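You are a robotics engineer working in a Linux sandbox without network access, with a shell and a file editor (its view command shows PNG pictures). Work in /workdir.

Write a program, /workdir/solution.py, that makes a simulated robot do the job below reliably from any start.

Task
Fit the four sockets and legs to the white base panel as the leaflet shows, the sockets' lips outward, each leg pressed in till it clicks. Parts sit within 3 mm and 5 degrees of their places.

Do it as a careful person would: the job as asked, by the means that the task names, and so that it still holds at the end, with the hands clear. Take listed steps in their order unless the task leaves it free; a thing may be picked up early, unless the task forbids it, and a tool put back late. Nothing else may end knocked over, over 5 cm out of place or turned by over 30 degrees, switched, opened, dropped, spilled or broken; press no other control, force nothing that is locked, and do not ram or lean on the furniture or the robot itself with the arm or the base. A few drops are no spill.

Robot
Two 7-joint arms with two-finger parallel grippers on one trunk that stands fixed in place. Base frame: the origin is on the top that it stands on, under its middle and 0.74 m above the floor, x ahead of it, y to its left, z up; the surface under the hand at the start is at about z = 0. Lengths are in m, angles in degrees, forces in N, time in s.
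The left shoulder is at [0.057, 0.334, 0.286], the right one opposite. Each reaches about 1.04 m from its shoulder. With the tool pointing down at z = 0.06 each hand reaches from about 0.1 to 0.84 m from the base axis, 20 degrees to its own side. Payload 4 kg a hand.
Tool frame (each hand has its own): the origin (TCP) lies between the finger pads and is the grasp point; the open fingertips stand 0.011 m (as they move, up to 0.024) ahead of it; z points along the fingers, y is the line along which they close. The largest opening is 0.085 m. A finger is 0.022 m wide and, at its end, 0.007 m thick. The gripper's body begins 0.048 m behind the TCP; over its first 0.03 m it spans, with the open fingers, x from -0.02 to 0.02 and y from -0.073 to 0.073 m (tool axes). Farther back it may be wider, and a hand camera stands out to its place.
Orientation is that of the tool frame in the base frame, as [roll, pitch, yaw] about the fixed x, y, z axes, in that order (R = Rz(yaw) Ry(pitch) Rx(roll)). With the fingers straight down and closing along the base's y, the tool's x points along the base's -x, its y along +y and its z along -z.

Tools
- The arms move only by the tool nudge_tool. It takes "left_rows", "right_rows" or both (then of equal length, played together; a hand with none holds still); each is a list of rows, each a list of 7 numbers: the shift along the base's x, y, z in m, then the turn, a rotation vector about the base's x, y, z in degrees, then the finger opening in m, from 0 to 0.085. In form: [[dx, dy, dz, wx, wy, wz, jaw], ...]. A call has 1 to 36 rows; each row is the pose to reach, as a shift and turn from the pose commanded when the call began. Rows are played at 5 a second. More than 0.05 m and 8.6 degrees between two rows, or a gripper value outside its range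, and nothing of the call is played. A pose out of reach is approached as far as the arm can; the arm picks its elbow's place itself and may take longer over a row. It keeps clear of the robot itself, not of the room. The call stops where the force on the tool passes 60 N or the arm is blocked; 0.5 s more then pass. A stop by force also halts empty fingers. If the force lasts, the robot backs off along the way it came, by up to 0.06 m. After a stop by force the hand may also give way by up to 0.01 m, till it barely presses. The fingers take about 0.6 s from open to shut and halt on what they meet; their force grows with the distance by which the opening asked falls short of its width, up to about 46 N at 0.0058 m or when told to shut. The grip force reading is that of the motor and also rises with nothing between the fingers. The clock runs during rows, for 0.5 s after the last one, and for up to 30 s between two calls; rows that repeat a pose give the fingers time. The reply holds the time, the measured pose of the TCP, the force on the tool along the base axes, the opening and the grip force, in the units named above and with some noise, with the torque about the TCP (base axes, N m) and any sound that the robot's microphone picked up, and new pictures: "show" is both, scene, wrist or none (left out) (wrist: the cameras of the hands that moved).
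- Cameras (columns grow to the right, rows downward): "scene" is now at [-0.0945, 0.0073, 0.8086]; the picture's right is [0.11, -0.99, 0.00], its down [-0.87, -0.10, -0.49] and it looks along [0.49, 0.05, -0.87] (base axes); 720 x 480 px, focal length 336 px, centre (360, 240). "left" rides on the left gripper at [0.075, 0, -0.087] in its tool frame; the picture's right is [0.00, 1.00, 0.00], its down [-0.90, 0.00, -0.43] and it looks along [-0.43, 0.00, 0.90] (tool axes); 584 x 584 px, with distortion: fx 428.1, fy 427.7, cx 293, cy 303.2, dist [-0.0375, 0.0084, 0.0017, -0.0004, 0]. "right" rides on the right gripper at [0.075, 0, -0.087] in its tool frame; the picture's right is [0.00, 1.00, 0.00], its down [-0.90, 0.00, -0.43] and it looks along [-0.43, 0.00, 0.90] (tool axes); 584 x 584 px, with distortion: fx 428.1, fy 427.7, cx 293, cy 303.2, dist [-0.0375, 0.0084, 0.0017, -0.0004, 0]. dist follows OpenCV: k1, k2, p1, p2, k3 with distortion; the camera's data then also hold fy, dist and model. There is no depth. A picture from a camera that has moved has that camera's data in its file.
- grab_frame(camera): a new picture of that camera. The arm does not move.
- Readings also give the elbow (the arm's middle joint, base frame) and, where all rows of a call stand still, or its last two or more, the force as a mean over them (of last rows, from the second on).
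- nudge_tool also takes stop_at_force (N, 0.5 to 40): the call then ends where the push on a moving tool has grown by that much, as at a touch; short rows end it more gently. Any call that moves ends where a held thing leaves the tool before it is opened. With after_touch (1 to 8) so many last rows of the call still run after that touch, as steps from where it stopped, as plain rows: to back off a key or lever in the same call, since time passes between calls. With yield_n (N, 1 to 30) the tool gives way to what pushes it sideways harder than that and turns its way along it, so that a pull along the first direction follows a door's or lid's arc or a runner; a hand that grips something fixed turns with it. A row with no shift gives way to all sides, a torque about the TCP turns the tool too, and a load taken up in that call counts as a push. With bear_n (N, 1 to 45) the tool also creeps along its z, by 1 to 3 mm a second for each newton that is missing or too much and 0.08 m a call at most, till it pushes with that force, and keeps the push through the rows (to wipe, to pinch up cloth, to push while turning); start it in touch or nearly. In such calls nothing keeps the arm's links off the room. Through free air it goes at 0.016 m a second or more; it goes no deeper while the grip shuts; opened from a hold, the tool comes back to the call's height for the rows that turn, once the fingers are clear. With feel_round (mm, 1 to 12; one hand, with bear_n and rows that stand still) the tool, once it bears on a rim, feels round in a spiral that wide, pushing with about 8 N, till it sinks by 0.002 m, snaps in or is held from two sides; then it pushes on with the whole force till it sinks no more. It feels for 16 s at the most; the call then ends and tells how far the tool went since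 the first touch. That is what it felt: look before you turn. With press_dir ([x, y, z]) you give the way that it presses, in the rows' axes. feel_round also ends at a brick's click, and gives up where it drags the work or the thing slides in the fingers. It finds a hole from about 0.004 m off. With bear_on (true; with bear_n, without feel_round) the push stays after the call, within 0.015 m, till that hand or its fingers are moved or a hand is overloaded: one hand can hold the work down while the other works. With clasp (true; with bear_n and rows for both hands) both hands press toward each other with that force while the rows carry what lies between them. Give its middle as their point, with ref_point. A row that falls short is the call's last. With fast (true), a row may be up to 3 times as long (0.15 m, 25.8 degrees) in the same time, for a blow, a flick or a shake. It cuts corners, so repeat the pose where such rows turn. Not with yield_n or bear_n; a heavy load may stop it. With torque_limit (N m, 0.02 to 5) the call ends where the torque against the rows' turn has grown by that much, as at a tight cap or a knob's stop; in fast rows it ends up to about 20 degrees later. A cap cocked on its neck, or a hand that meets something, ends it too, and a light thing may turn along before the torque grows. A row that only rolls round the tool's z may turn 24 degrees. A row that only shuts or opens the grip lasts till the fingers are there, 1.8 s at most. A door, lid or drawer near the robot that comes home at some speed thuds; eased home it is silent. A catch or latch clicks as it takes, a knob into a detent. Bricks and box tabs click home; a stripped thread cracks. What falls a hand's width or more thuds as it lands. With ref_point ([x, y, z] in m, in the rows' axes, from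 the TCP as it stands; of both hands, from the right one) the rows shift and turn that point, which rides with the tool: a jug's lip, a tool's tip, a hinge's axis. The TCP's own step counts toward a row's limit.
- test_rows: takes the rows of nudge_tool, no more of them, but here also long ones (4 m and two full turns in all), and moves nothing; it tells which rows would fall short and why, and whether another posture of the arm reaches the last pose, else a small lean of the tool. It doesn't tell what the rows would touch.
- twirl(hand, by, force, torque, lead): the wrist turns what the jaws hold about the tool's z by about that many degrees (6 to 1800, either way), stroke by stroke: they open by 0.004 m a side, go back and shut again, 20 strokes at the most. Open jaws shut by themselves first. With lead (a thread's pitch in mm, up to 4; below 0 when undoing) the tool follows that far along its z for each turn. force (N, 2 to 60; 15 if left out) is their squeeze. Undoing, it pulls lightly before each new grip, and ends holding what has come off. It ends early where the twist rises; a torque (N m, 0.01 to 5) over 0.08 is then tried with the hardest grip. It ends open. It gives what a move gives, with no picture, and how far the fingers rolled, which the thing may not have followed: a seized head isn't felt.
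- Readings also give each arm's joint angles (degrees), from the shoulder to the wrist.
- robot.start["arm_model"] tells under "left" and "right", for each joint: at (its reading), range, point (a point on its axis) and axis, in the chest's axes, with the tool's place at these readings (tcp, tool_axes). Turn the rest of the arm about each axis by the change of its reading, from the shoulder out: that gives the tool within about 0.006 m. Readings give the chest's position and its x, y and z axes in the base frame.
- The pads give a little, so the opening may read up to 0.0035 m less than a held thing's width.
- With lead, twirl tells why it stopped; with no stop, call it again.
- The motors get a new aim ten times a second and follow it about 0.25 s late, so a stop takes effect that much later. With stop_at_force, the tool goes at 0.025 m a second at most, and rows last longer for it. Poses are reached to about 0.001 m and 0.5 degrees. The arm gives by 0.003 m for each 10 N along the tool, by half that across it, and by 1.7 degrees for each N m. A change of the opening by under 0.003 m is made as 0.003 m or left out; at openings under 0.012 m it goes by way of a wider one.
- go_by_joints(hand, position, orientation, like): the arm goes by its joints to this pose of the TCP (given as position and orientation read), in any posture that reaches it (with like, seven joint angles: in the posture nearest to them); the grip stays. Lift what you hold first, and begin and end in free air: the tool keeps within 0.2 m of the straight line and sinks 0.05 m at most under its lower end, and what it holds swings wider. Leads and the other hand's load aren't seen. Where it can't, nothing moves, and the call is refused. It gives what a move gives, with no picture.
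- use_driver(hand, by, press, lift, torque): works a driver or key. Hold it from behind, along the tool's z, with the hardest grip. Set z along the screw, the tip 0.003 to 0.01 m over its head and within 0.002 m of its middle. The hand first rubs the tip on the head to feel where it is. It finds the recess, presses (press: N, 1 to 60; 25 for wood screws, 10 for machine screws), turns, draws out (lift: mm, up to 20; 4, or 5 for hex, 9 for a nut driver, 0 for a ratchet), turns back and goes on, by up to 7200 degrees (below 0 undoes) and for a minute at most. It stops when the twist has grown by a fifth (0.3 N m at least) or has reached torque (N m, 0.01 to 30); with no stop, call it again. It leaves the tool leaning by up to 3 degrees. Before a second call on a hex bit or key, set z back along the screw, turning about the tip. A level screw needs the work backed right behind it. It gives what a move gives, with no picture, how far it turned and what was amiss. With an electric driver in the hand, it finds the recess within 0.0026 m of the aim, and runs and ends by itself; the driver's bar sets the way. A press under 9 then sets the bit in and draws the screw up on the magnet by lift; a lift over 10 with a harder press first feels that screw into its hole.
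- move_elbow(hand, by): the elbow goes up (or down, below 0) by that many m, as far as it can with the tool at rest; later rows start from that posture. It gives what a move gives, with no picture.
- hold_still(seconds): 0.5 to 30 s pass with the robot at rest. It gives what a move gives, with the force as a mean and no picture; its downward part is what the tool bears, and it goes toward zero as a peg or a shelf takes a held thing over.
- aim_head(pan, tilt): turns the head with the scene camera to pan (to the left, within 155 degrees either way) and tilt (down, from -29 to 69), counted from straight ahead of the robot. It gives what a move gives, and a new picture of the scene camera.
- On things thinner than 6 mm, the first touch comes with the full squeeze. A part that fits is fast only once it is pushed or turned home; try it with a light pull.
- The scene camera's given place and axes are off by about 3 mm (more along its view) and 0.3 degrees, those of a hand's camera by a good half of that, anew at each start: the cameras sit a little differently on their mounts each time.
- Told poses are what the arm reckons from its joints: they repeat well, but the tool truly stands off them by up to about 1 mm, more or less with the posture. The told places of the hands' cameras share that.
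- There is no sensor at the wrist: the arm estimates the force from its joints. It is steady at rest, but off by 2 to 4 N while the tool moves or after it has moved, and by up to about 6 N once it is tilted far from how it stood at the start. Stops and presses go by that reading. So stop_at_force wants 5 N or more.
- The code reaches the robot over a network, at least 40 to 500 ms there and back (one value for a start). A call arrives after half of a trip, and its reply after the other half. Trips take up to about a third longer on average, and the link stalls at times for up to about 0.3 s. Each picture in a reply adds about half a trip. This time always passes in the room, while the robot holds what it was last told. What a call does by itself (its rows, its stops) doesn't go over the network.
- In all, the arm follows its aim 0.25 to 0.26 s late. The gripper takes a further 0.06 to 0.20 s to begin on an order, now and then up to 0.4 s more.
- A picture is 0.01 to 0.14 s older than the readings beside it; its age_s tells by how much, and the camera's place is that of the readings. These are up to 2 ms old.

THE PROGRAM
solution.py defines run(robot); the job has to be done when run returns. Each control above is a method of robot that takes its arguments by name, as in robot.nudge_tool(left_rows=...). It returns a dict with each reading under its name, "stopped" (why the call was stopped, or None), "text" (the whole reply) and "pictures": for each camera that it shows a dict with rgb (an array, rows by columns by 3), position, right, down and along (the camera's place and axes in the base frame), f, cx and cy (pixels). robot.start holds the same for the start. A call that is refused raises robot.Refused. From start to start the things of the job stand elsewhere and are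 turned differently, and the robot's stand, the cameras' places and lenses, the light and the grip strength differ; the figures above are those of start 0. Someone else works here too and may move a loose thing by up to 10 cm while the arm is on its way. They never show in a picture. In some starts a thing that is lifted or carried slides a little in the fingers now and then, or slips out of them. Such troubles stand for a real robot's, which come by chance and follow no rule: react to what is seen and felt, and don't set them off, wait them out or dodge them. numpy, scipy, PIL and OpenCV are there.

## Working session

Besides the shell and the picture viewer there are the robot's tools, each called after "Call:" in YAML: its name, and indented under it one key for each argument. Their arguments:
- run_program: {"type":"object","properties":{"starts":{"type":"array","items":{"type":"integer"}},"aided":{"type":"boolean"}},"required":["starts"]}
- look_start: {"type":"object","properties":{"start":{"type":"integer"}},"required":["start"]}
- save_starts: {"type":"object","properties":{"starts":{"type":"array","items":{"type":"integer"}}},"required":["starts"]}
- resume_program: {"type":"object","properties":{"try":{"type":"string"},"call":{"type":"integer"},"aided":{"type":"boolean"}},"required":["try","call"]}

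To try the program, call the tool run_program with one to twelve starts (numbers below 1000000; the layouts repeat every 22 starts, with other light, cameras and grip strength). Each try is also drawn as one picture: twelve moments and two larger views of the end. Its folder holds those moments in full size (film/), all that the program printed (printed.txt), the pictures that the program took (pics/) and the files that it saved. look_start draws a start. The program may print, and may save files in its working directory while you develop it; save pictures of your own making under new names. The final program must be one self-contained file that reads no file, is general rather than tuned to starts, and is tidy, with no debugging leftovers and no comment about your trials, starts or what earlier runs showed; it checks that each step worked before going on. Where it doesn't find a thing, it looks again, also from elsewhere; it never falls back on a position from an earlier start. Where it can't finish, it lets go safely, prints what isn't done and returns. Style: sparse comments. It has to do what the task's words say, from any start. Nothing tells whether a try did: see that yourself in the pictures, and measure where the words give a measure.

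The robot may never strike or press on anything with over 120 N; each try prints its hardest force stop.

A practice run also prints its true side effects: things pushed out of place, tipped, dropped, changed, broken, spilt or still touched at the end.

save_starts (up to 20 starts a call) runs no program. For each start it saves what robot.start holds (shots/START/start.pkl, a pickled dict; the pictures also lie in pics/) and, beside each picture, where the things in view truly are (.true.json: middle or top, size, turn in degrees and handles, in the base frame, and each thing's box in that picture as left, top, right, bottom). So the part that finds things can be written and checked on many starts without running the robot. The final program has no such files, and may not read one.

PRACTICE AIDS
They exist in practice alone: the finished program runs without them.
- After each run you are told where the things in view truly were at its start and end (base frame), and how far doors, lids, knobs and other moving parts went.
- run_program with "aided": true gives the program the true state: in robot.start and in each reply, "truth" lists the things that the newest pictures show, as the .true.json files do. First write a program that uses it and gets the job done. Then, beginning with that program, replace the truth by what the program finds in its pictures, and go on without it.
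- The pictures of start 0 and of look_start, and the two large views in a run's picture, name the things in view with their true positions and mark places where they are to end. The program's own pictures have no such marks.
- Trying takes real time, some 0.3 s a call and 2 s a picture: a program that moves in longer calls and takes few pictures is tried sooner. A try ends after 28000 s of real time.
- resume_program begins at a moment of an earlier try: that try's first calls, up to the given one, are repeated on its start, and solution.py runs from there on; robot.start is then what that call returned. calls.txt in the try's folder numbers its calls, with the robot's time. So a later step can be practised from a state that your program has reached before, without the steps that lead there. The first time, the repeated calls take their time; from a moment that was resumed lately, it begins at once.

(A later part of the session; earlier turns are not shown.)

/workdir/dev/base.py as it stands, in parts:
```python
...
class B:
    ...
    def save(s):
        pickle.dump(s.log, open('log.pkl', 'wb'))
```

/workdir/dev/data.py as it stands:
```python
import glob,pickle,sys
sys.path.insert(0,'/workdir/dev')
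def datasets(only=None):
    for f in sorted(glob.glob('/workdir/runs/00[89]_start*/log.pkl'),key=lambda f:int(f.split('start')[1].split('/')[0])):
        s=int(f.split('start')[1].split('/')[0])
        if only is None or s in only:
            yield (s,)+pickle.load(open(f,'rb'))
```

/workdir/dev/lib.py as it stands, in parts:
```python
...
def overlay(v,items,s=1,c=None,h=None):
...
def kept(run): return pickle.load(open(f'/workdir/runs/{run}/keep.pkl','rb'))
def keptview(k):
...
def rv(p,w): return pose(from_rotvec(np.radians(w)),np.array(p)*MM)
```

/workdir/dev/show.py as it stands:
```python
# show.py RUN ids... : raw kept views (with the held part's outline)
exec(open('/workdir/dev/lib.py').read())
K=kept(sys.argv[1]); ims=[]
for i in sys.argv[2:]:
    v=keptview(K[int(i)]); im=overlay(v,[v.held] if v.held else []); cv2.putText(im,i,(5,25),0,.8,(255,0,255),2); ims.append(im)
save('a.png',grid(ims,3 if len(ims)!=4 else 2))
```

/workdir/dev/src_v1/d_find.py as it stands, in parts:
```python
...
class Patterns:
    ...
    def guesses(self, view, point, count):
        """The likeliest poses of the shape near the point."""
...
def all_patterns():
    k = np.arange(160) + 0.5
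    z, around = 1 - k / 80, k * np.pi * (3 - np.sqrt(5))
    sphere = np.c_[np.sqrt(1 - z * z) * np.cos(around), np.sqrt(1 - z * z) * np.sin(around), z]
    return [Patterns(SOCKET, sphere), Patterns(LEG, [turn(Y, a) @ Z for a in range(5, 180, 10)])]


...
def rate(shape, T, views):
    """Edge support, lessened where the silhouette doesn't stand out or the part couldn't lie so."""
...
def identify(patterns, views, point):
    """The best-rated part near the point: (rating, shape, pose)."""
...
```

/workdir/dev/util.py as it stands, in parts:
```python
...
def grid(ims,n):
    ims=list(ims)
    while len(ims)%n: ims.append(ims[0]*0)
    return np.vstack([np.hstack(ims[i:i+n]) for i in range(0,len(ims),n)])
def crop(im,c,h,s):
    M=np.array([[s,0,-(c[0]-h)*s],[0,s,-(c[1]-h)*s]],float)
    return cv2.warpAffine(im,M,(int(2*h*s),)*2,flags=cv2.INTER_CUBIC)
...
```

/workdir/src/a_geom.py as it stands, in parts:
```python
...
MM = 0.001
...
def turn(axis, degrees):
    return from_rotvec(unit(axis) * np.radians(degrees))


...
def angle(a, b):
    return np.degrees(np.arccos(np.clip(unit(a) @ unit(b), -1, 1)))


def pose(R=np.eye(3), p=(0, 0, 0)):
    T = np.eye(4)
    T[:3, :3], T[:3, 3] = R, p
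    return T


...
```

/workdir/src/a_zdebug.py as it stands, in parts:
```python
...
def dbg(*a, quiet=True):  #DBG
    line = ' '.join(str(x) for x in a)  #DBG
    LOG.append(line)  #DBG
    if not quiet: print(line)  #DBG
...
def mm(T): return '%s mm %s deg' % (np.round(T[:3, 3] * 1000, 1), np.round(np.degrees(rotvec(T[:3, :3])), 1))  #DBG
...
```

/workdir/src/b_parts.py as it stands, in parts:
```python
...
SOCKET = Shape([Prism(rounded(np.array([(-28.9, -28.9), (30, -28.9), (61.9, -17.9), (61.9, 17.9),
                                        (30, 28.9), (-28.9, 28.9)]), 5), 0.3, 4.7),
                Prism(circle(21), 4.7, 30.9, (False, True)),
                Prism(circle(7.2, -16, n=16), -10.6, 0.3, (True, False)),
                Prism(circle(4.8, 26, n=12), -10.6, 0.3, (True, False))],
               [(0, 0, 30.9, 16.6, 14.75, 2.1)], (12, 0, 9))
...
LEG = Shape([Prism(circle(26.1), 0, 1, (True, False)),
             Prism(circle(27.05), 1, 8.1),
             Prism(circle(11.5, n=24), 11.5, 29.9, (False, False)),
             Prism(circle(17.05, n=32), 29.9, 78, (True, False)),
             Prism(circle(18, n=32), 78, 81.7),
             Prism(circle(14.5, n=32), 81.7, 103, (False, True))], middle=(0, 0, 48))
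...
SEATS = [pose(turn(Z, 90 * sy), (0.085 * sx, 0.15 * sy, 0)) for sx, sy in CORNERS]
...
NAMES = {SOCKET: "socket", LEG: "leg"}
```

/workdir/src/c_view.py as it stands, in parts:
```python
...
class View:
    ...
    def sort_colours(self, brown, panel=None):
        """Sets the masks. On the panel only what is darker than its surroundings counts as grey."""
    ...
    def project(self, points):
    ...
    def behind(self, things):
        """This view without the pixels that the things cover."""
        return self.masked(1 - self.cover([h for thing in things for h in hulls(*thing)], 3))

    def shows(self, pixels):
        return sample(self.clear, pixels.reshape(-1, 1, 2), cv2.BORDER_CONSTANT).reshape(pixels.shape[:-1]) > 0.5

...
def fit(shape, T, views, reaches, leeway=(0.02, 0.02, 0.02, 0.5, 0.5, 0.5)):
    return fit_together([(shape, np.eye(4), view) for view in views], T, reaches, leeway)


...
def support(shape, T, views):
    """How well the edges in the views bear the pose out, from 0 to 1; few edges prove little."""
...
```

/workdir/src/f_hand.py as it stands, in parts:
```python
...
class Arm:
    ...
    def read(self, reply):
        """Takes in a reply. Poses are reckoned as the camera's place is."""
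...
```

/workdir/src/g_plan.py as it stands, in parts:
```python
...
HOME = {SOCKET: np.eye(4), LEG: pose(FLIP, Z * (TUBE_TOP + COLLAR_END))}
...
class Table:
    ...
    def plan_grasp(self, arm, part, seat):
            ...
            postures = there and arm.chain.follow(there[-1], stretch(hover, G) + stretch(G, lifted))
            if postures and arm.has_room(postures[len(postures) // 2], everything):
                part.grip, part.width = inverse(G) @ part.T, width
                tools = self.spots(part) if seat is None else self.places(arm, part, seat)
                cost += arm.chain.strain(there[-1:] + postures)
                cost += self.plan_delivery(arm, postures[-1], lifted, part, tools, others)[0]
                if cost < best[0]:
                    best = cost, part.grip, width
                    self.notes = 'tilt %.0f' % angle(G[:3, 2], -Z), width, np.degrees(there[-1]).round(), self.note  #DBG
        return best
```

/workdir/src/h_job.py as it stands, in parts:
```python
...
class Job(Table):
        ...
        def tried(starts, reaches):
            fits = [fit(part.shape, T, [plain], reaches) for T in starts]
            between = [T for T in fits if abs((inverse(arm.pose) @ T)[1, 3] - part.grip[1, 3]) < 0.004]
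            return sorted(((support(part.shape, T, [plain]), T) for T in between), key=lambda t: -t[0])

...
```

```bash
cd /workdir && grep -n "== step\|== lay\|^found\|^held\|wide\|view #" runs/017_start12/dbg.txt | awk '/view #/{v=$NF; next} {print v, $0}' | cut -c1-170 | sed -n '8,60p'
```

```text
#9 52:found leg [597.3 293.   40.9] mm [-20.4 -87.5  21.5] deg
#9 55:== step right socket [ 0.366 -0.268  0.033] 2 [ 0.   0.  34.3] mm [180.   0.   0.] deg 0.041
#12 66:held socket slid [-0.2 -0.2 -0.1] turned 0.6 ratings [0.53 0.53 0.53 0.37 0.37 0.36]
#15 89:found socket [404.9 -29.2  32.5] mm [-129.1  125.    -2.1] deg
#15 90:found socket [ 388.3 -476.7   10.5] mm [-0.2  0.  -9. ] deg
#15 91:found leg [ 601.9 -294.3   39.5] mm [-18.5 -87.6  18.9] deg
#15 92:found leg [ 602.1 -384.4   39.6] mm [ -8.  -89.1   8.2] deg
#18 109:found socket [401.2 408.6  24.5] mm [ -4.1  -2.2 -52.4] deg
#18 110:found socket [569.1 477.6  11.3] mm [  0.    0.  152.9] deg
#18 111:found leg [596.2 382.7  40.9] mm [  7.3 -88.8  -6.7] deg
#18 112:found leg [596.9 292.8  40.6] mm [ -1.4 -88.9   2.2] deg
#18 119:== step left socket [0.409 0.4   0.034] 0 [ 0.   0.  34.3] mm [180.   0.   0.] deg 0.041
#21 130:held socket slid [-0.   0.1  0. ] turned 0.6 ratings [0.53 0.52 0.52 0.52 0.35 0.34]
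#22 134:held socket slid [ 0.1 -0.3 -0.2] turned 0.7 ratings [0.48 0.47 0.47 0.47 0.34 0.34]
#23 138:held socket slid [ 0.2  0.3 -0.1] turned 0.9 ratings [0.48 0.48 0.47 0.47 0.33 0.32]
#24 142:held socket slid [ 0.   0.2 -0. ] turned 0.3 ratings [0.49 0.49 0.47 0.47 0.34 0.32]
#25 154:== step left socket [0.558 0.483 0.02 ] 1 [-0.  -0.  34.3] mm [180.   0.   0.] deg 0.041
#28 166:held socket slid [ 0.1  0.3 -0.5] turned 0.4 ratings [0.58 0.58 0.58 0.58 0.36 0.36]
#29 169:held socket slid [ 0.1 -0.   0.2] turned 0.3 ratings [0.5  0.5  0.5  0.5  0.35 0.35]
#30 173:held socket slid [-0.6  0.1  0.4] turned 0.5 ratings [0.48 0.48 0.47 0.47 0.34 0.34]
#31 177:held socket slid [-0.1 -0.1  0.2] turned 0.1 ratings [0.48 0.48 0.47 0.47 0.34 0.34]
#32 187:== step right socket [ 0.4   -0.479  0.019] 2 [ 0.   0.  34.3] mm [180.   0.   0.] deg 0.041
#35 198:held socket slid [-0.1 -0.3  0. ] turned 0.4 ratings [0.55 0.55 0.55 0.55 0.36 0.36]
#36 201:held socket slid [-0.3  0.3  0.3] turned 0.5 ratings [0.53 0.53 0.53 0.53 0.35 0.35]
#37 205:held socket slid [ 0.3 -0.1 -0.3] turned 0.5 ratings [0.5  0.5  0.5  0.49 0.34 0.34]
#38 209:held socket slid [0.  0.2 0. ] turned 0.2 ratings [0.48 0.48 0.48 0.48 0.34 0.33]
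#39 221:== step right socket [ 0.406 -0.041  0.024] None [3.  0.  4.9] mm [  -0.   -0. -180.] deg 0.057
#42 232:wide search
#42 233:held socket slid [-0.4 -0.1 -1.5] turned 2.7 ratings [0.27 0.27 0.27 0.27 0.24 0.22]
#42 234:== lay down socket [491.3  27.6  76.3] mm [-87.1  86.7  55.3] deg
#45 258:found leg [ 602.  -294.5   39.6] mm [ -1.3 -89.    1.5] deg
#45 259:found leg [ 602.1 -384.6   39.4] mm [ 14.1 -88.2 -14.1] deg
#48 275:found socket [492.1  83.2  29.9] mm [  0.1   0.4 -90.2] deg
#48 276:found leg [596.4 382.6  40.5] mm [ 10.4 -88.2  -9.8] deg
#48 277:found leg [597.2 292.6  40.7] mm [ -8.7 -88.6   9.5] deg
#48 280:== step left socket [0.492 0.071 0.039] 3 [ 0.  -0.  34.3] mm [180.   0.   0.] deg 0.041
#51 291:held socket slid [ 0.1  0.1 -0.2] turned 0.3 ratings [0.54 0.54 0.54 0.54 0.36 0.36]
#52 294:held socket slid [ 0.2 -0.2 -0. ] turned 0.5 ratings [0.55 0.55 0.55 0.55 0.37 0.37]
#53 298:held socket slid [-0.3  0.   0.2] turned 0.3 ratings [0.54 0.54 0.54 0.54 0.35 0.34]
#54 302:held socket slid [-0.1  0.2  0.2] turned 0.1 ratings [0.52 0.52 0.52 0.52 0.34 0.34]
#55 310:== step left leg [0.549 0.292 0.042] 1 [ 4.6  0.  -1.6] mm [-100.7   -0.   149.2] deg 0.0528
#58 321:wide search
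#58 322:held leg slid [-1.5 -0.4 12. ] turned 31.3 ratings [0.28 0.28 0.27 0.27 0.27 0.27]
#58 323:== lay down leg [528.   57.   50.9] mm [ 33.4 -96.1  26.9] deg
#61 343:found leg [529.5  54.5  48.3] mm [ 69.2 -70.4 -24.3] deg
#61 344:found leg [ 602.2 -294.4   39.8] mm [  0.5 -89.   -0.5] deg
#61 345:found leg [ 602.3 -384.3   39.8] mm [  9.8 -88.6  -9.8] deg
#64 361:found leg [596.2 382.7  41. ] mm [ -0.9 -89.    1.4] deg
#64 364:== step left leg [0.488 0.032 0.042] 0 [39.9 -0.  -3.8] mm [-100.7    0.   149.2] deg 0.033
#67 375:held leg slid [ 0.2 -0.2  0.3] turned 0.5 ratings [0.38 0.35 0.3  0.3  0.27 0.23]
#68 378:held leg slid [-2.9  0.6  3.7] turned 1.9 ratings [0.32 0.3  0.29 0.24 0.24 0.23]
#69 382:held leg slid [-0.  -0.3  1.1] turned 0.7 ratings [0.41 0.32 0.3  0.29 0.26 0.2 ]
#70 386:held leg slid [-0.  -0.1 -0. ] turned 0.1 ratings [0.37 0.27 0.26 0.25 0.21 0.2 ]
```

```bash
cd /workdir && grep -n "wide" -B3 -A1 runs/017_start12/dbg.txt | grep "view\|held"; python3 dev/show.py 017_start12 40 42 58 68 $(grep -B3 "wide" runs/017_start12/dbg.txt | grep view | tail -1 | cut -d# -f2) 67; cat dev/fake.py; grep "^plan left socket \[0.313\|== step left socket \[0.313" runs/017_start13/dbg.txt
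```

```text
231-  view #42
233-held socket slid [-0.4 -0.1 -1.5] turned 2.7 ratings [0.27 0.27 0.27 0.27 0.24 0.22]
320-  view #58
322-held leg slid [-1.5 -0.4 12. ] turned 31.3 ratings [0.28 0.28 0.27 0.27 0.27 0.27]
601-  view #104
603-held leg slid [-14.2   0.7   6.7] turned 1.1 ratings [0.36 0.36 0.35 0.35 0.32 0.24]
# kinematics-only helpers; exec after lib.py
class FakeRobot:
    def __init__(s,n): s.start=pickle.load(open(f'/workdir/shots/{n}/start.pkl','rb')); s.truth=json.load(open(f'/workdir/shots/{n}/pics/000_scene.true.json'))['things']
def truth_table(r):
    t=Table()
    for th in r.truth:
        c=np.array(th['centre'])
        if 'panel' in th['name']: t.panel=pose(turn(Z,(th['yaw']+180)%180-90),[c[0],c[1],.018])
        if 'leaflet' in th['name']: t.leaflet=pose(turn(Z,th['yaw']-90)@UPRIGHT,[c[0],c[1],0])
        if th['name']=='plinth leg':
            a=-turn(Z,th['yaw']-90)@X; R=swing(Z,a); t.parts.append(Part(LEG,pose(R,c-a*.0525)))
    t.boards=boards_under([p.T for p in t.parts])
    return t
def set_arm(arm,q): arm.joints=q; arm.pose=arm.aim=arm.chain.forward(q)[0]
def swivel(chain,q,amount):
    T=chain.forward(q)[0]
    for _ in range(int(abs(amount)/2)):
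        _,P,A=chain.forward(q); J=np.r_[np.cross(A,T[:3,3]-P).T,A.T]; n=np.linalg.svd(J)[2][-1]
        e=np.cross(A[:3],P[3]-P[:3]).T@n[:3]; n=n*np.sign(e[1])
        q=chain.follow(q+n*np.radians(2)*np.sign(amount)*.42/np.linalg.norm(e)*.7,[T])[0]
    return q
import re
def parse_pose(l):
    v=[float(x) for x in re.findall(r'-?\d+\.?\d*',l[l.index('['):])][:6]; return rv(v[:3],v[3:])
def logged_table(run,n):
    r=FakeRobot(n); t=truth_table(r)
    for l in open(f'/workdir/runs/{run}/dbg.txt'):
        if l.startswith('== step'): break
        if l.startswith('found socket'): t.parts.append(Part(SOCKET,parse_pose(l)))
    return r,t
def parked_arms(r,t):
    arms=[Arm(r,'left',1),Arm(r,'right',-1)]
    for arm in arms:
        set_arm(arm,arm.route(arm.joints,arm.aim,pose(downward(0),(t.panel[0,3]-.04,.47*arm.side,.32)),t.terrain(),hand_points(OPEN))[1][-1]); arm.rest=arm.joints
    return arms
plan left socket [0.313 0.291 0.021] 1 cost 1.37 + 3.54 ('tilt 7', 0.041, array([-19.,  19., -35., 128.,  13.,  43., 164.]), (array([  6.,  69., -26.,  49.,  11.,  92., 150.]), -175))
plan left socket [0.313 0.291 0.021] 1 cost 1.39 + 3.54 ('tilt 7', 0.041, array([-19.,  19., -35., 128.,  13.,  43., 164.]), (array([  6.,  70., -26.,  48.,  12.,  93., 151.]), -175))
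== step left socket [0.313 0.291 0.021] 1 [-13.1   0.   35. ] mm [110.4 110.4  29.6] deg 0.041
```

View /workdir/v/a.png

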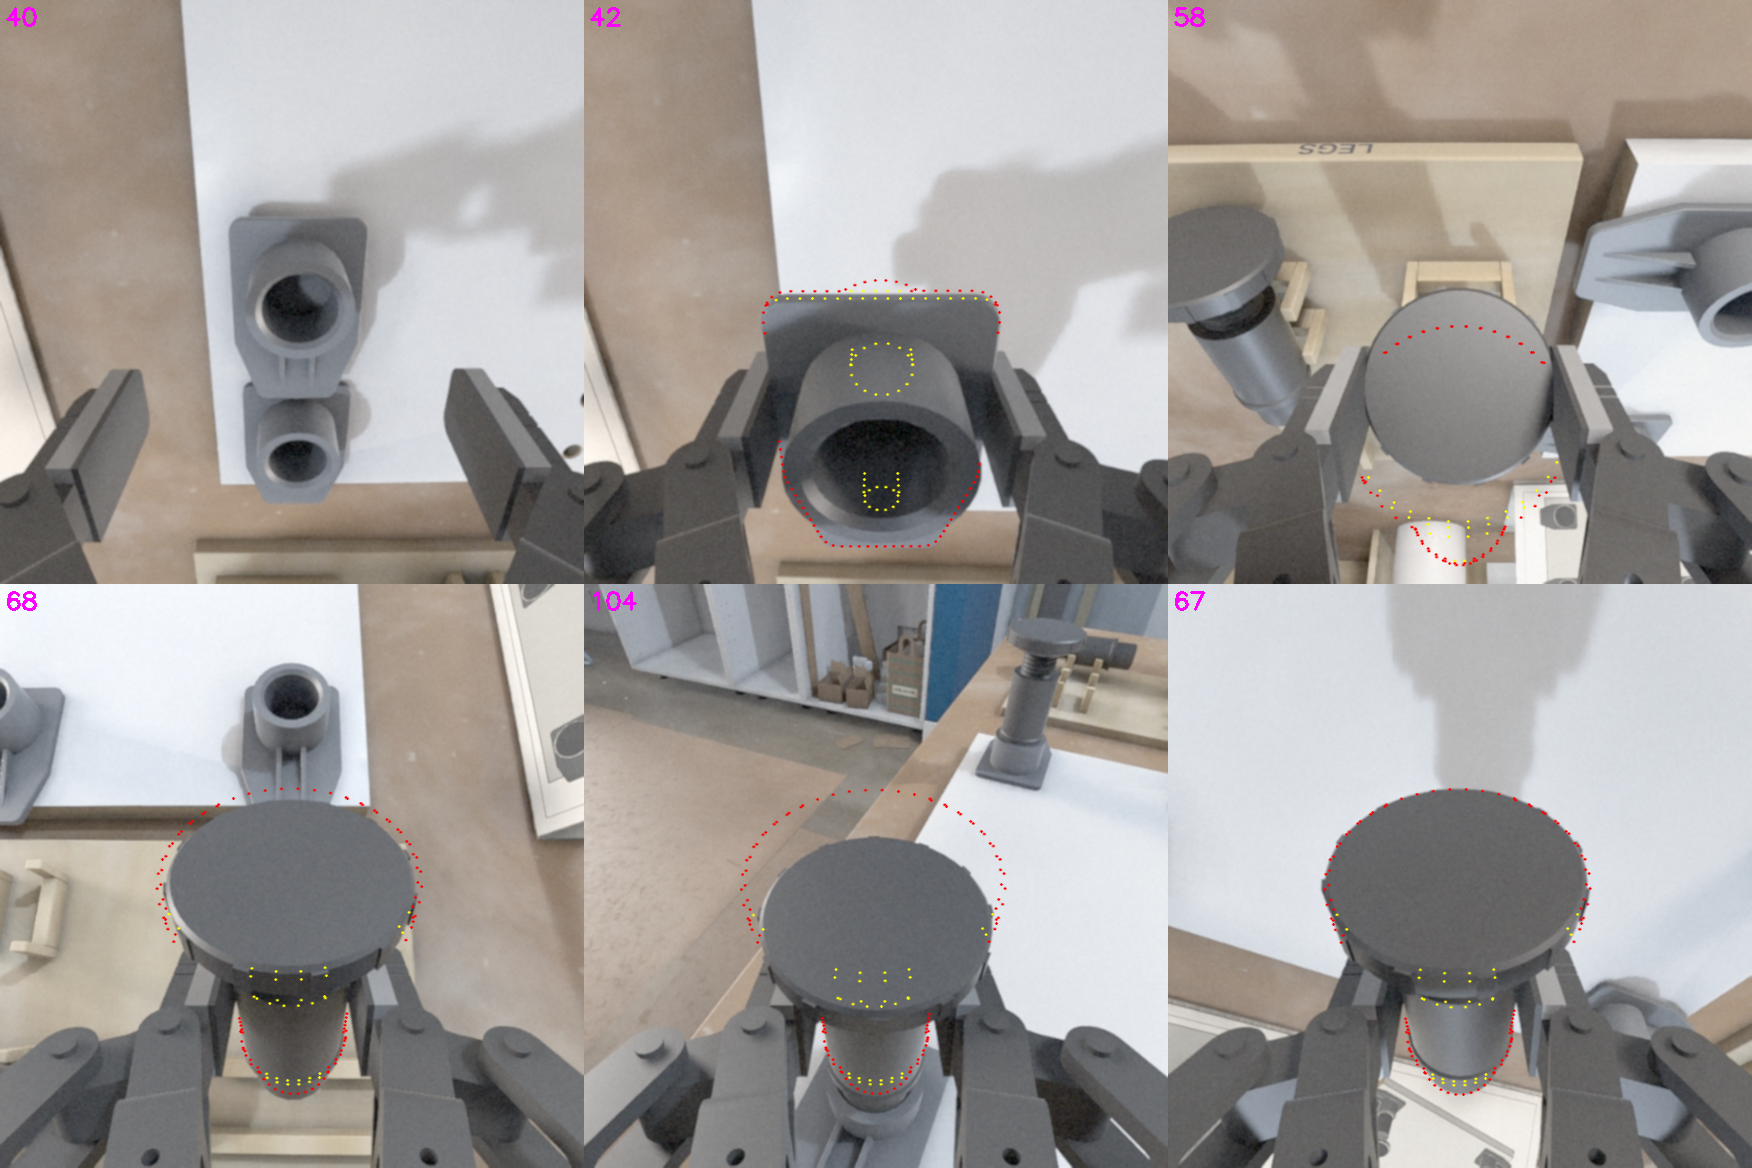

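```bash
cd /workdir && sed -n 78,90p runs/017_start12/dbg.txt | cut -c1-150; sed -n 222,228p runs/017_start12/dbg.txt | cut -c1-120; cat > dev/t_id.py <<'EOF'
exec(open('/workdir/dev/lib.py').read())
K=kept(sys.argv[1]); views=[keptview(K[int(i)]) for i in sys.argv[4:]]
for v in views: v.sort_colours(v.brown, K[int(sys.argv[4])][5] if K[int(sys.argv[4])][5] is not None else next(k[5] for k in K if k[5] is not None))
point=np.array([float(sys.argv[2]),float(sys.argv[3]),.03]); patterns=all_patterns()
ims=[]; tried=[]
for lead in views:
    if lead.shows(lead.project(point[None])).all():
      for kind in patterns:
        for T in kind.guesses(lead, point, 6 if kind.shape is SOCKET else 2):
            T0=T
            T = fit(kind.shape, T, [lead], (5, 4), (0.006,) * 3 + (0.3,) * 3)
            T = fit(kind.shape, T, views, (7, 5, 3, 2))
            print(views.index(lead),NAMES[kind.shape],'tilt %.0f'%angle(T0[:3,2],Z),'->',mm(T),'rate %.2f sup %.2f'%(rate(kind.shape,T,views),support(kind.shape,T,views)))
            tried.append((rate(kind.shape,T,views),kind.shape,T))
_,s,T=max(tried,key=lambda t:t[0])
for v in views: ims.append(overlay(v,[(s,T)],3,v.project(point),70))
for v in views: ims.append(crop(np.dstack([(v.grey*255).astype(np.uint8)]*3),v.project(point),70,3))
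save('a.png',grid(ims,len(views)))
EOF
python3 dev/t_id.py 017_start12 0.405 -0.04 13 14 15
```

```text
  r t103.0 n16 [ 0.501 -0.432  0.396] off [ 0.4  0.1 -0.3  0.2  0.  -0.2] F [ 2.7 -0.5  0. ] gap 0.0853    q [-1, 20, 20, 67, -7, 95, -86]
  view #15
panel [490.6  30.1  18. ] mm [0.  0.  1.1] deg support 0.71
seat 2 leg  off 1.8 mm 3.0 deg rating 0.03
seat 2 socket  off 1.1 mm 1.1 deg rating 0.01
seat 3 leg  off 2.2 mm 1.3 deg rating 0.01
seat 3 socket  off 1.7 mm 0.7 deg rating 0.01
seed [ 0.413 -0.044] blob 0.79 rating 0.34 socket
seed [ 0.397 -0.476] blob 0.76 rating 0.51 socket
seed [ 0.549 -0.292] blob 0.57 rating 0.40 leg
seed [ 0.545 -0.388] blob 0.55 rating 0.40 leg
found socket [404.9 -29.2  32.5] mm [-129.1  125.    -2.1] deg
found socket [ 388.3 -476.7   10.5] mm [-0.2  0.  -9. ] deg
  r t229.9 n15 [ 0.403 -0.03   0.118] off [-0.3  0.8  0.6 -0.2 -0.2  0.2] F [ 1.4 -1.6  0.7] gap 0.0853    q [29, 34, -1
  view #40
lying socket moved [ 0.9 -0.9 -0.1 -0.   1.1 -0.4] rating 0.31
  r t231.4 n4 [ 0.405 -0.032  0.077] off [-0.4  0.5 -0.4 -0.  -0.2  0.1] F [2.5 0.2 2.7] gap 0.0791    q [29, 38, -18, 1
  view #41
lying socket moved [-0.3  0.3  0.1 -0.3  0.4  0.1] rating 0.34
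  r t233.6 n8 [ 0.406 -0.033  0.037] off [ 0.2  0.2 -0.1  0.3 -0.2  0. ] F [ 3.  -0.1  2.9] gap 0.0791 {'stop_at_force':
0 socket tilt 12 -> [403.9 -28.8  27.1] mm [ -5.2  12.9 -87.9] deg rate 0.25 sup 0.25
0 socket tilt 178 -> [404.8 -29.2  32.3] mm [-128.7  125.2   -1.8] deg rate 0.31 sup 0.31
0 socket tilt 145 -> [409.3 -31.1  40.1] mm [ 111.6 -107.4  -54. ] deg rate 0.26 sup 0.26
0 socket tilt 37 -> [404.2 -29.1  28.2] mm [-18.5  30.6 -85.9] deg rate 0.18 sup 0.18
0 socket tilt 25 -> [412.5 -29.2  23.1] mm [  9.5 -12.2 -76. ] deg rate 0.21 sup 0.21
0 socket tilt 155 -> [407.3 -29.2  34.7] mm [ 117.4 -113.6  -23. ] deg rate 0.19 sup 0.19
0 leg tilt 22 -> [385.7 -19.6 -12.4] mm [ 28.3   1.8 128.3] deg rate 0.00 sup 0.10
0 leg tilt 148 -> [417.1 -32.4  68.8] mm [ -50.8 -140.2   -6.9] deg rate 0.00 sup 0.09
2 socket tilt 21 -> [423.4 -32.9  11.1] mm [  7.8 -21.5 -96.3] deg rate 0.14 sup 0.14
2 socket tilt 81 -> [419.  -35.3  20.5] mm [-91.9 -27.4 -95.6] deg rate 0.00 sup 0.09
2 socket tilt 111 -> [422.2 -47.5  40.4] mm [-55.  106.9  44.8] deg rate 0.00 sup 0.14
2 socket tilt 89 -> [430.  -36.8  35.4] mm [-61.4 -83.9 105.2] deg rate 0.08 sup 0.09
2 socket tilt 17 -> [412.7 -28.5  28.1] mm [  5.9   8.3 -83. ] deg rate 0.18 sup 0.18
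2 socket tilt 30 -> [413.9 -20.   29.4] mm [ 25.2  17.  -83.5] deg rate 0.16 sup 0.16
2 leg tilt 21 -> [415.3 -21.  -15.7] mm [ 15.7  14.8 -80. ] deg rate 0.00 sup 0.09
2 leg tilt 99 -> [419.  -85.1  44.7] mm [-70.  -81.  -55.2] deg rate 0.12 sup 0.12
```

View /workdir/v/a.png

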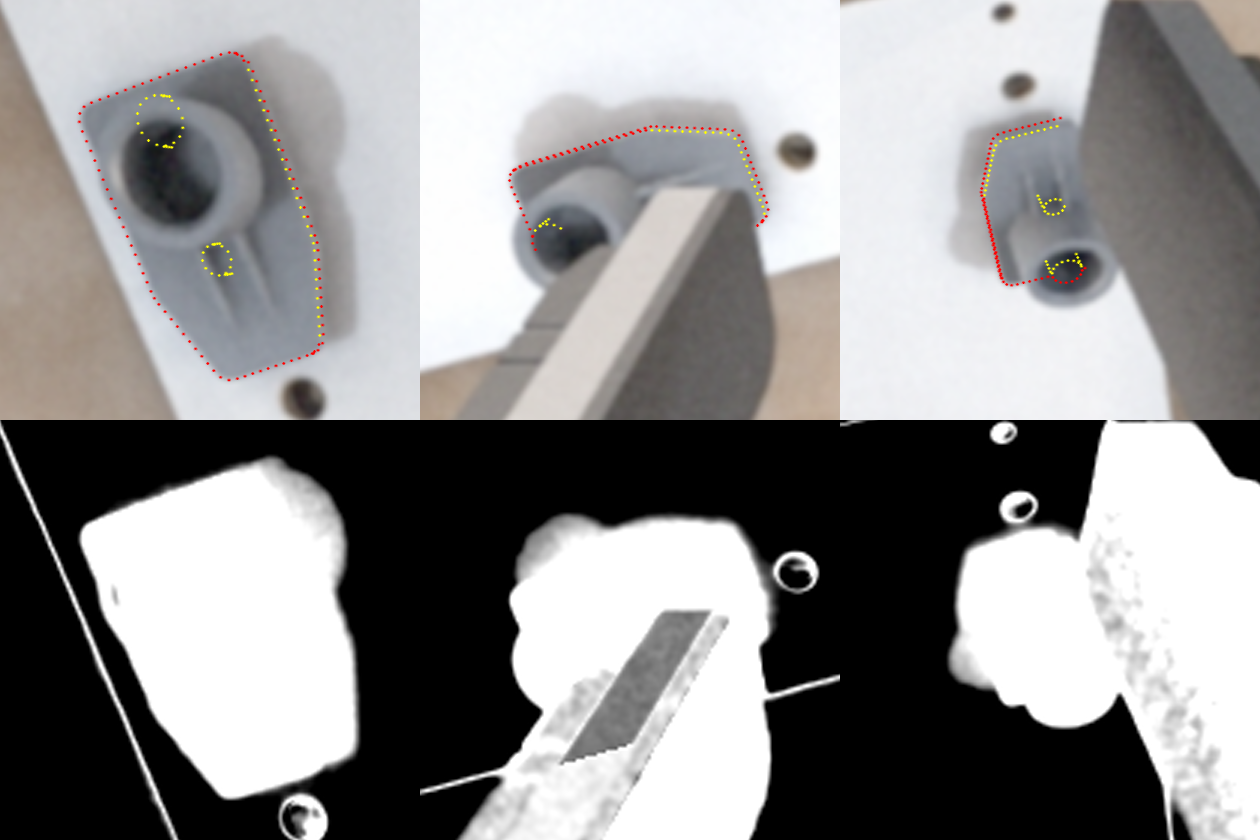

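```bash
cd /workdir && cat runs/01[4-7]*/dbg.txt | grep "^seed" | awk '{r=$(NF-1); k=$NF; h[k" "int(r*20)/20]++} END{for(i in h) print i, h[i]}' | sort -k1,1 -k2,2n | tr '\n' ';'; echo; grep "^seed" runs/01[4-7]*/dbg.txt | awk '{r=$(NF-1); k=$NF; if ((k=="socket" && r>0.17 && r<0.42) || (k=="leg" && r>0.14 && r<0.3)) print}' | sed 's/runs.//; s/.dbg.txt//' | head -50; echo; cat runs/01[4-7]*/dbg.txt | grep "^lying" | awk '{r=$NF; k=$2; h[k" "int(r*20)/20]++} END{for(i in h) print i, h[i]}' | sort -k1,1 -k2,2n | tr '\n' ';'
```

```text
None 0 5;leg 0 9;leg 0.05 10;leg 0.1 2;leg 0.15 1;leg 0.2 1;leg 0.25 1;leg 0.3 14;leg 0.35 70;leg 0.4 96;leg 0.45 14;socket 0 87;socket 0.05 86;socket 0.1 33;socket 0.15 25;socket 0.2 36;socket 0.25 14;socket 0.3 4;socket 0.4 4;socket 0.45 30;socket 0.5 44;socket 0.55 17;
014_start0:seed [ 0.702 -0.596] blob 0.55 rating 0.21 socket
014_start0:seed [ 0.702 -0.596] blob 0.55 rating 0.22 socket
014_start0:seed [ 0.674 -0.6  ] blob 0.36 rating 0.23 socket
014_start0:seed [ 0.702 -0.596] blob 0.54 rating 0.21 socket
015_start1:seed [ 0.698 -0.596] blob 0.55 rating 0.19 socket
015_start1:seed [ 0.694 -0.596] blob 0.54 rating 0.25 socket
015_start10:seed [ 0.705 -0.596] blob 0.39 rating 0.26 socket
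015_start10:seed [ 0.705 -0.596] blob 0.39 rating 0.26 socket
015_start10:seed [ 0.677 -0.6  ] blob 0.26 rating 0.22 socket
015_start2:seed [ 0.713 -0.592] blob 0.31 rating 0.19 socket
015_start2:seed [ 0.717 -0.596] blob 0.36 rating 0.21 socket
015_start3:seed [0.392 0.152] blob 0.32 rating 0.29 socket
015_start4:seed [ 0.697 -0.596] blob 0.41 rating 0.21 socket
015_start4:seed [0.413 0.18 ] blob 0.26 rating 0.23 socket
015_start4:seed [ 0.701 -0.596] blob 0.41 rating 0.23 socket
015_start5:seed [ 0.706 -0.596] blob 0.39 rating 0.19 socket
015_start6:seed [ 0.71  -0.592] blob 0.49 rating 0.21 socket
015_start6:seed [ 0.686 -0.6  ] blob 0.39 rating 0.21 socket
015_start6:seed [ 0.706 -0.596] blob 0.54 rating 0.20 socket
015_start6:seed [ 0.682 -0.588] blob 0.37 rating 0.22 socket
015_start7:seed [ 0.698 -0.596] blob 0.47 rating 0.23 socket
015_start7:seed [ 0.698 -0.596] blob 0.48 rating 0.29 socket
015_start7:seed [ 0.698 -0.6  ] blob 0.50 rating 0.24 socket
015_start7:seed [ 0.674 -0.592] blob 0.31 rating 0.25 socket
015_start8:seed [ 0.703 -0.596] blob 0.40 rating 0.20 socket
015_start8:seed [ 0.699 -0.596] blob 0.41 rating 0.21 socket
015_start8:seed [ 0.703 -0.596] blob 0.39 rating 0.20 socket
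015_start9:seed [0.436 0.184] blob 0.30 rating 0.29 socket
016_start10:seed [ 0.701 -0.596] blob 0.41 rating 0.28 socket
016_start10:seed [ 0.697 -0.588] blob 0.58 rating 0.24 socket
016_start10:seed [ 0.673 -0.58 ] blob 0.37 rating 0.18 socket
016_start10:seed [ 0.705 -0.564] blob 0.26 rating 0.20 socket
016_start5:seed [ 0.706 -0.596] blob 0.38 rating 0.19 socket
016_start5:seed [0.426 0.168] blob 0.25 rating 0.24 socket
016_start8:seed [ 0.703 -0.596] blob 0.39 rating 0.21 socket
016_start8:seed [ 0.679 -0.588] blob 0.28 rating 0.20 socket
016_start8:seed [0.503 0.216] blob 0.64 rating 0.28 leg
016_start8:seed [0.403 0.292] blob 0.44 rating 0.22 leg
016_start8:seed [0.463 0.052] blob 0.29 rating 0.19 socket
016_start8:seed [ 0.699 -0.596] blob 0.40 rating 0.21 socket
016_start8:seed [0.423 0.176] blob 0.26 rating 0.32 socket
017_start11:seed [ 0.692 -0.596] blob 0.47 rating 0.22 socket
017_start11:seed [0.408 0.184] blob 0.29 rating 0.20 socket
017_start12:seed [ 0.413 -0.044] blob 0.79 rating 0.34 socket
017_start12:seed [ 0.701 -0.58 ] blob 0.50 rating 0.25 socket
017_start12:seed [0.493 0.016] blob 0.37 rating 0.21 socket
017_start12:seed [ 0.677 -0.572] blob 0.31 rating 0.25 socket
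017_start12:seed [ 0.725 -0.588] blob 0.30 rating 0.26 socket
017_start12:seed [ 0.709 -0.58 ] blob 0.42 rating 0.26 socket
017_start12:seed [ 0.685 -0.572] blob 0.28 rating 0.26 socket

leg 0.25 3;leg 0.3 24;leg 0.35 32;leg 0.4 90;leg 0.45 85;leg 0.5 8;leg 0.55 2;socket 0 1;socket 0.3 2;socket 0.5 14;socket 0.55 90;socket 0.6 124;socket 0.65 8;
```

```bash
cd /workdir && cat > dev/surv.py <<'EOF'
# surveys(run): [(view ids, seeds, seated things)] parsed from dbg.txt ; exec after lib.py
import re
def surveys(run):
    out=[]; ids=[]; cur=None
    for l in open(f'/workdir/runs/{run}/dbg.txt'):
        if l.startswith('  view'): ids.append(int(l.split('#')[1]))
        elif l.startswith(('panel [','mount')):
            v=[float(x) for x in re.findall(r'-?\d+\.?\d*',l[l.index('panel'):])]
            cur=dict(ids=ids[-4:-1] if l[0]=='m' else ids[-3:],seeds=[],found=[],seated=[],panel=pose(turn(Z,v[5]),[v[0]*MM,v[1]*MM,.018]),cal=l if l[0]=='m' else None); out.append(cur)
        elif l.startswith('seat '):
            w=l.split(); s=LEG if w[2]=='leg' else SOCKET
            if float(w[-1])>.2: cur['seated'].append((s,cur['panel']@SEATS[int(w[1])]@HOME[s]))
        elif l.startswith('seed'):
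            v=[float(x) for x in re.findall(r'-?\d+\.?\d*',l)]; cur['seeds'].append((np.array([v[0],v[1],.03]),v[2],v[3],l.split()[-1]))
        elif l.startswith('found'):
            v=[float(x) for x in re.findall(r'-?\d+\.?\d*',l)]; cur['found'].append((LEG if 'leg' in l else SOCKET,rv(v[:3],v[3:6])))
    return out
def sviews(K,s):
    vs=[]
    for i in s['ids']:
        k=list(K[i]); 
        if k[4] is None:
            later=next(x for x in K if x[0]==k[0] and x[4] is not None); k[3],k[4]=later[3],later[4]
        k[5]=s['panel']; v=keptview(k)
        if v.held: v=v.behind([v.held])
        vs.append(v)
    return vs
EOF
cat > dev/t_false.py <<'EOF'
exec(open('/workdir/dev/lib.py').read()); exec(open('/workdir/dev/surv.py').read())
patterns=all_patterns(); ims=[]
for run,lo in (('016_start8',.315),('015_start9',.285),('016_start10',.275),('016_start8',.215)):
    K=kept(run)
    for s in surveys(run):
        hit=[x for x in s['seeds'] if abs(x[2]-lo-.005)<.003]
        if hit:
            vs=sviews(K,s); p=hit[0][0]; r,shape,T=identify(patterns,vs,p); print(run,s['ids'],hit[0],r,mm(T),[ (NAMES[a],b[:3,3]) for a,b in s['found']])
            for v in vs: ims.append(overlay(v,[(shape,T)],2,v.project(p),80))
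            break
save('a.png',grid(ims,6))
EOF
python3 dev/t_false.py
```

```text
016_start8 [121, 122, 123] (array([0.423, 0.176, 0.03 ]), 0.26, 0.32, 'socket') 0.3201423962175766 [386.9 158.6  19.2] mm [ 2.9  1.  88.3] deg []
015_start9 [66, 67, 68] (array([0.436, 0.184, 0.03 ]), 0.3, 0.29, 'socket') 0.2856761382999151 [398.7 164.4  17.3] mm [ 5.2  4.2 95.5] deg []
016_start10 [1, 2, 3] (array([ 0.701, -0.596,  0.03 ]), 0.41, 0.28, 'socket') 0.26288182865818055 [ 699.2 -579.5   23. ] mm [ 24.9 -33.4  99.9] deg [('socket', array([ 0.413, -0.489,  0.011])), ('socket', array([ 0.388, -0.248,  0.022])), ('leg', array([ 0.606, -0.299,  0.04 ])), ('leg', array([ 0.608, -0.389,  0.04 ]))]
016_start8 [57, 58, 59] (array([0.403, 0.292, 0.03 ]), 0.44, 0.22, 'leg') 0.22404632647507403 [402.  334.2  40.1] mm [ 82.8 -39.2  53.7] deg [('leg', array([0.625, 0.381, 0.041])), ('leg', array([0.402, 0.334, 0.04 ]))]
```

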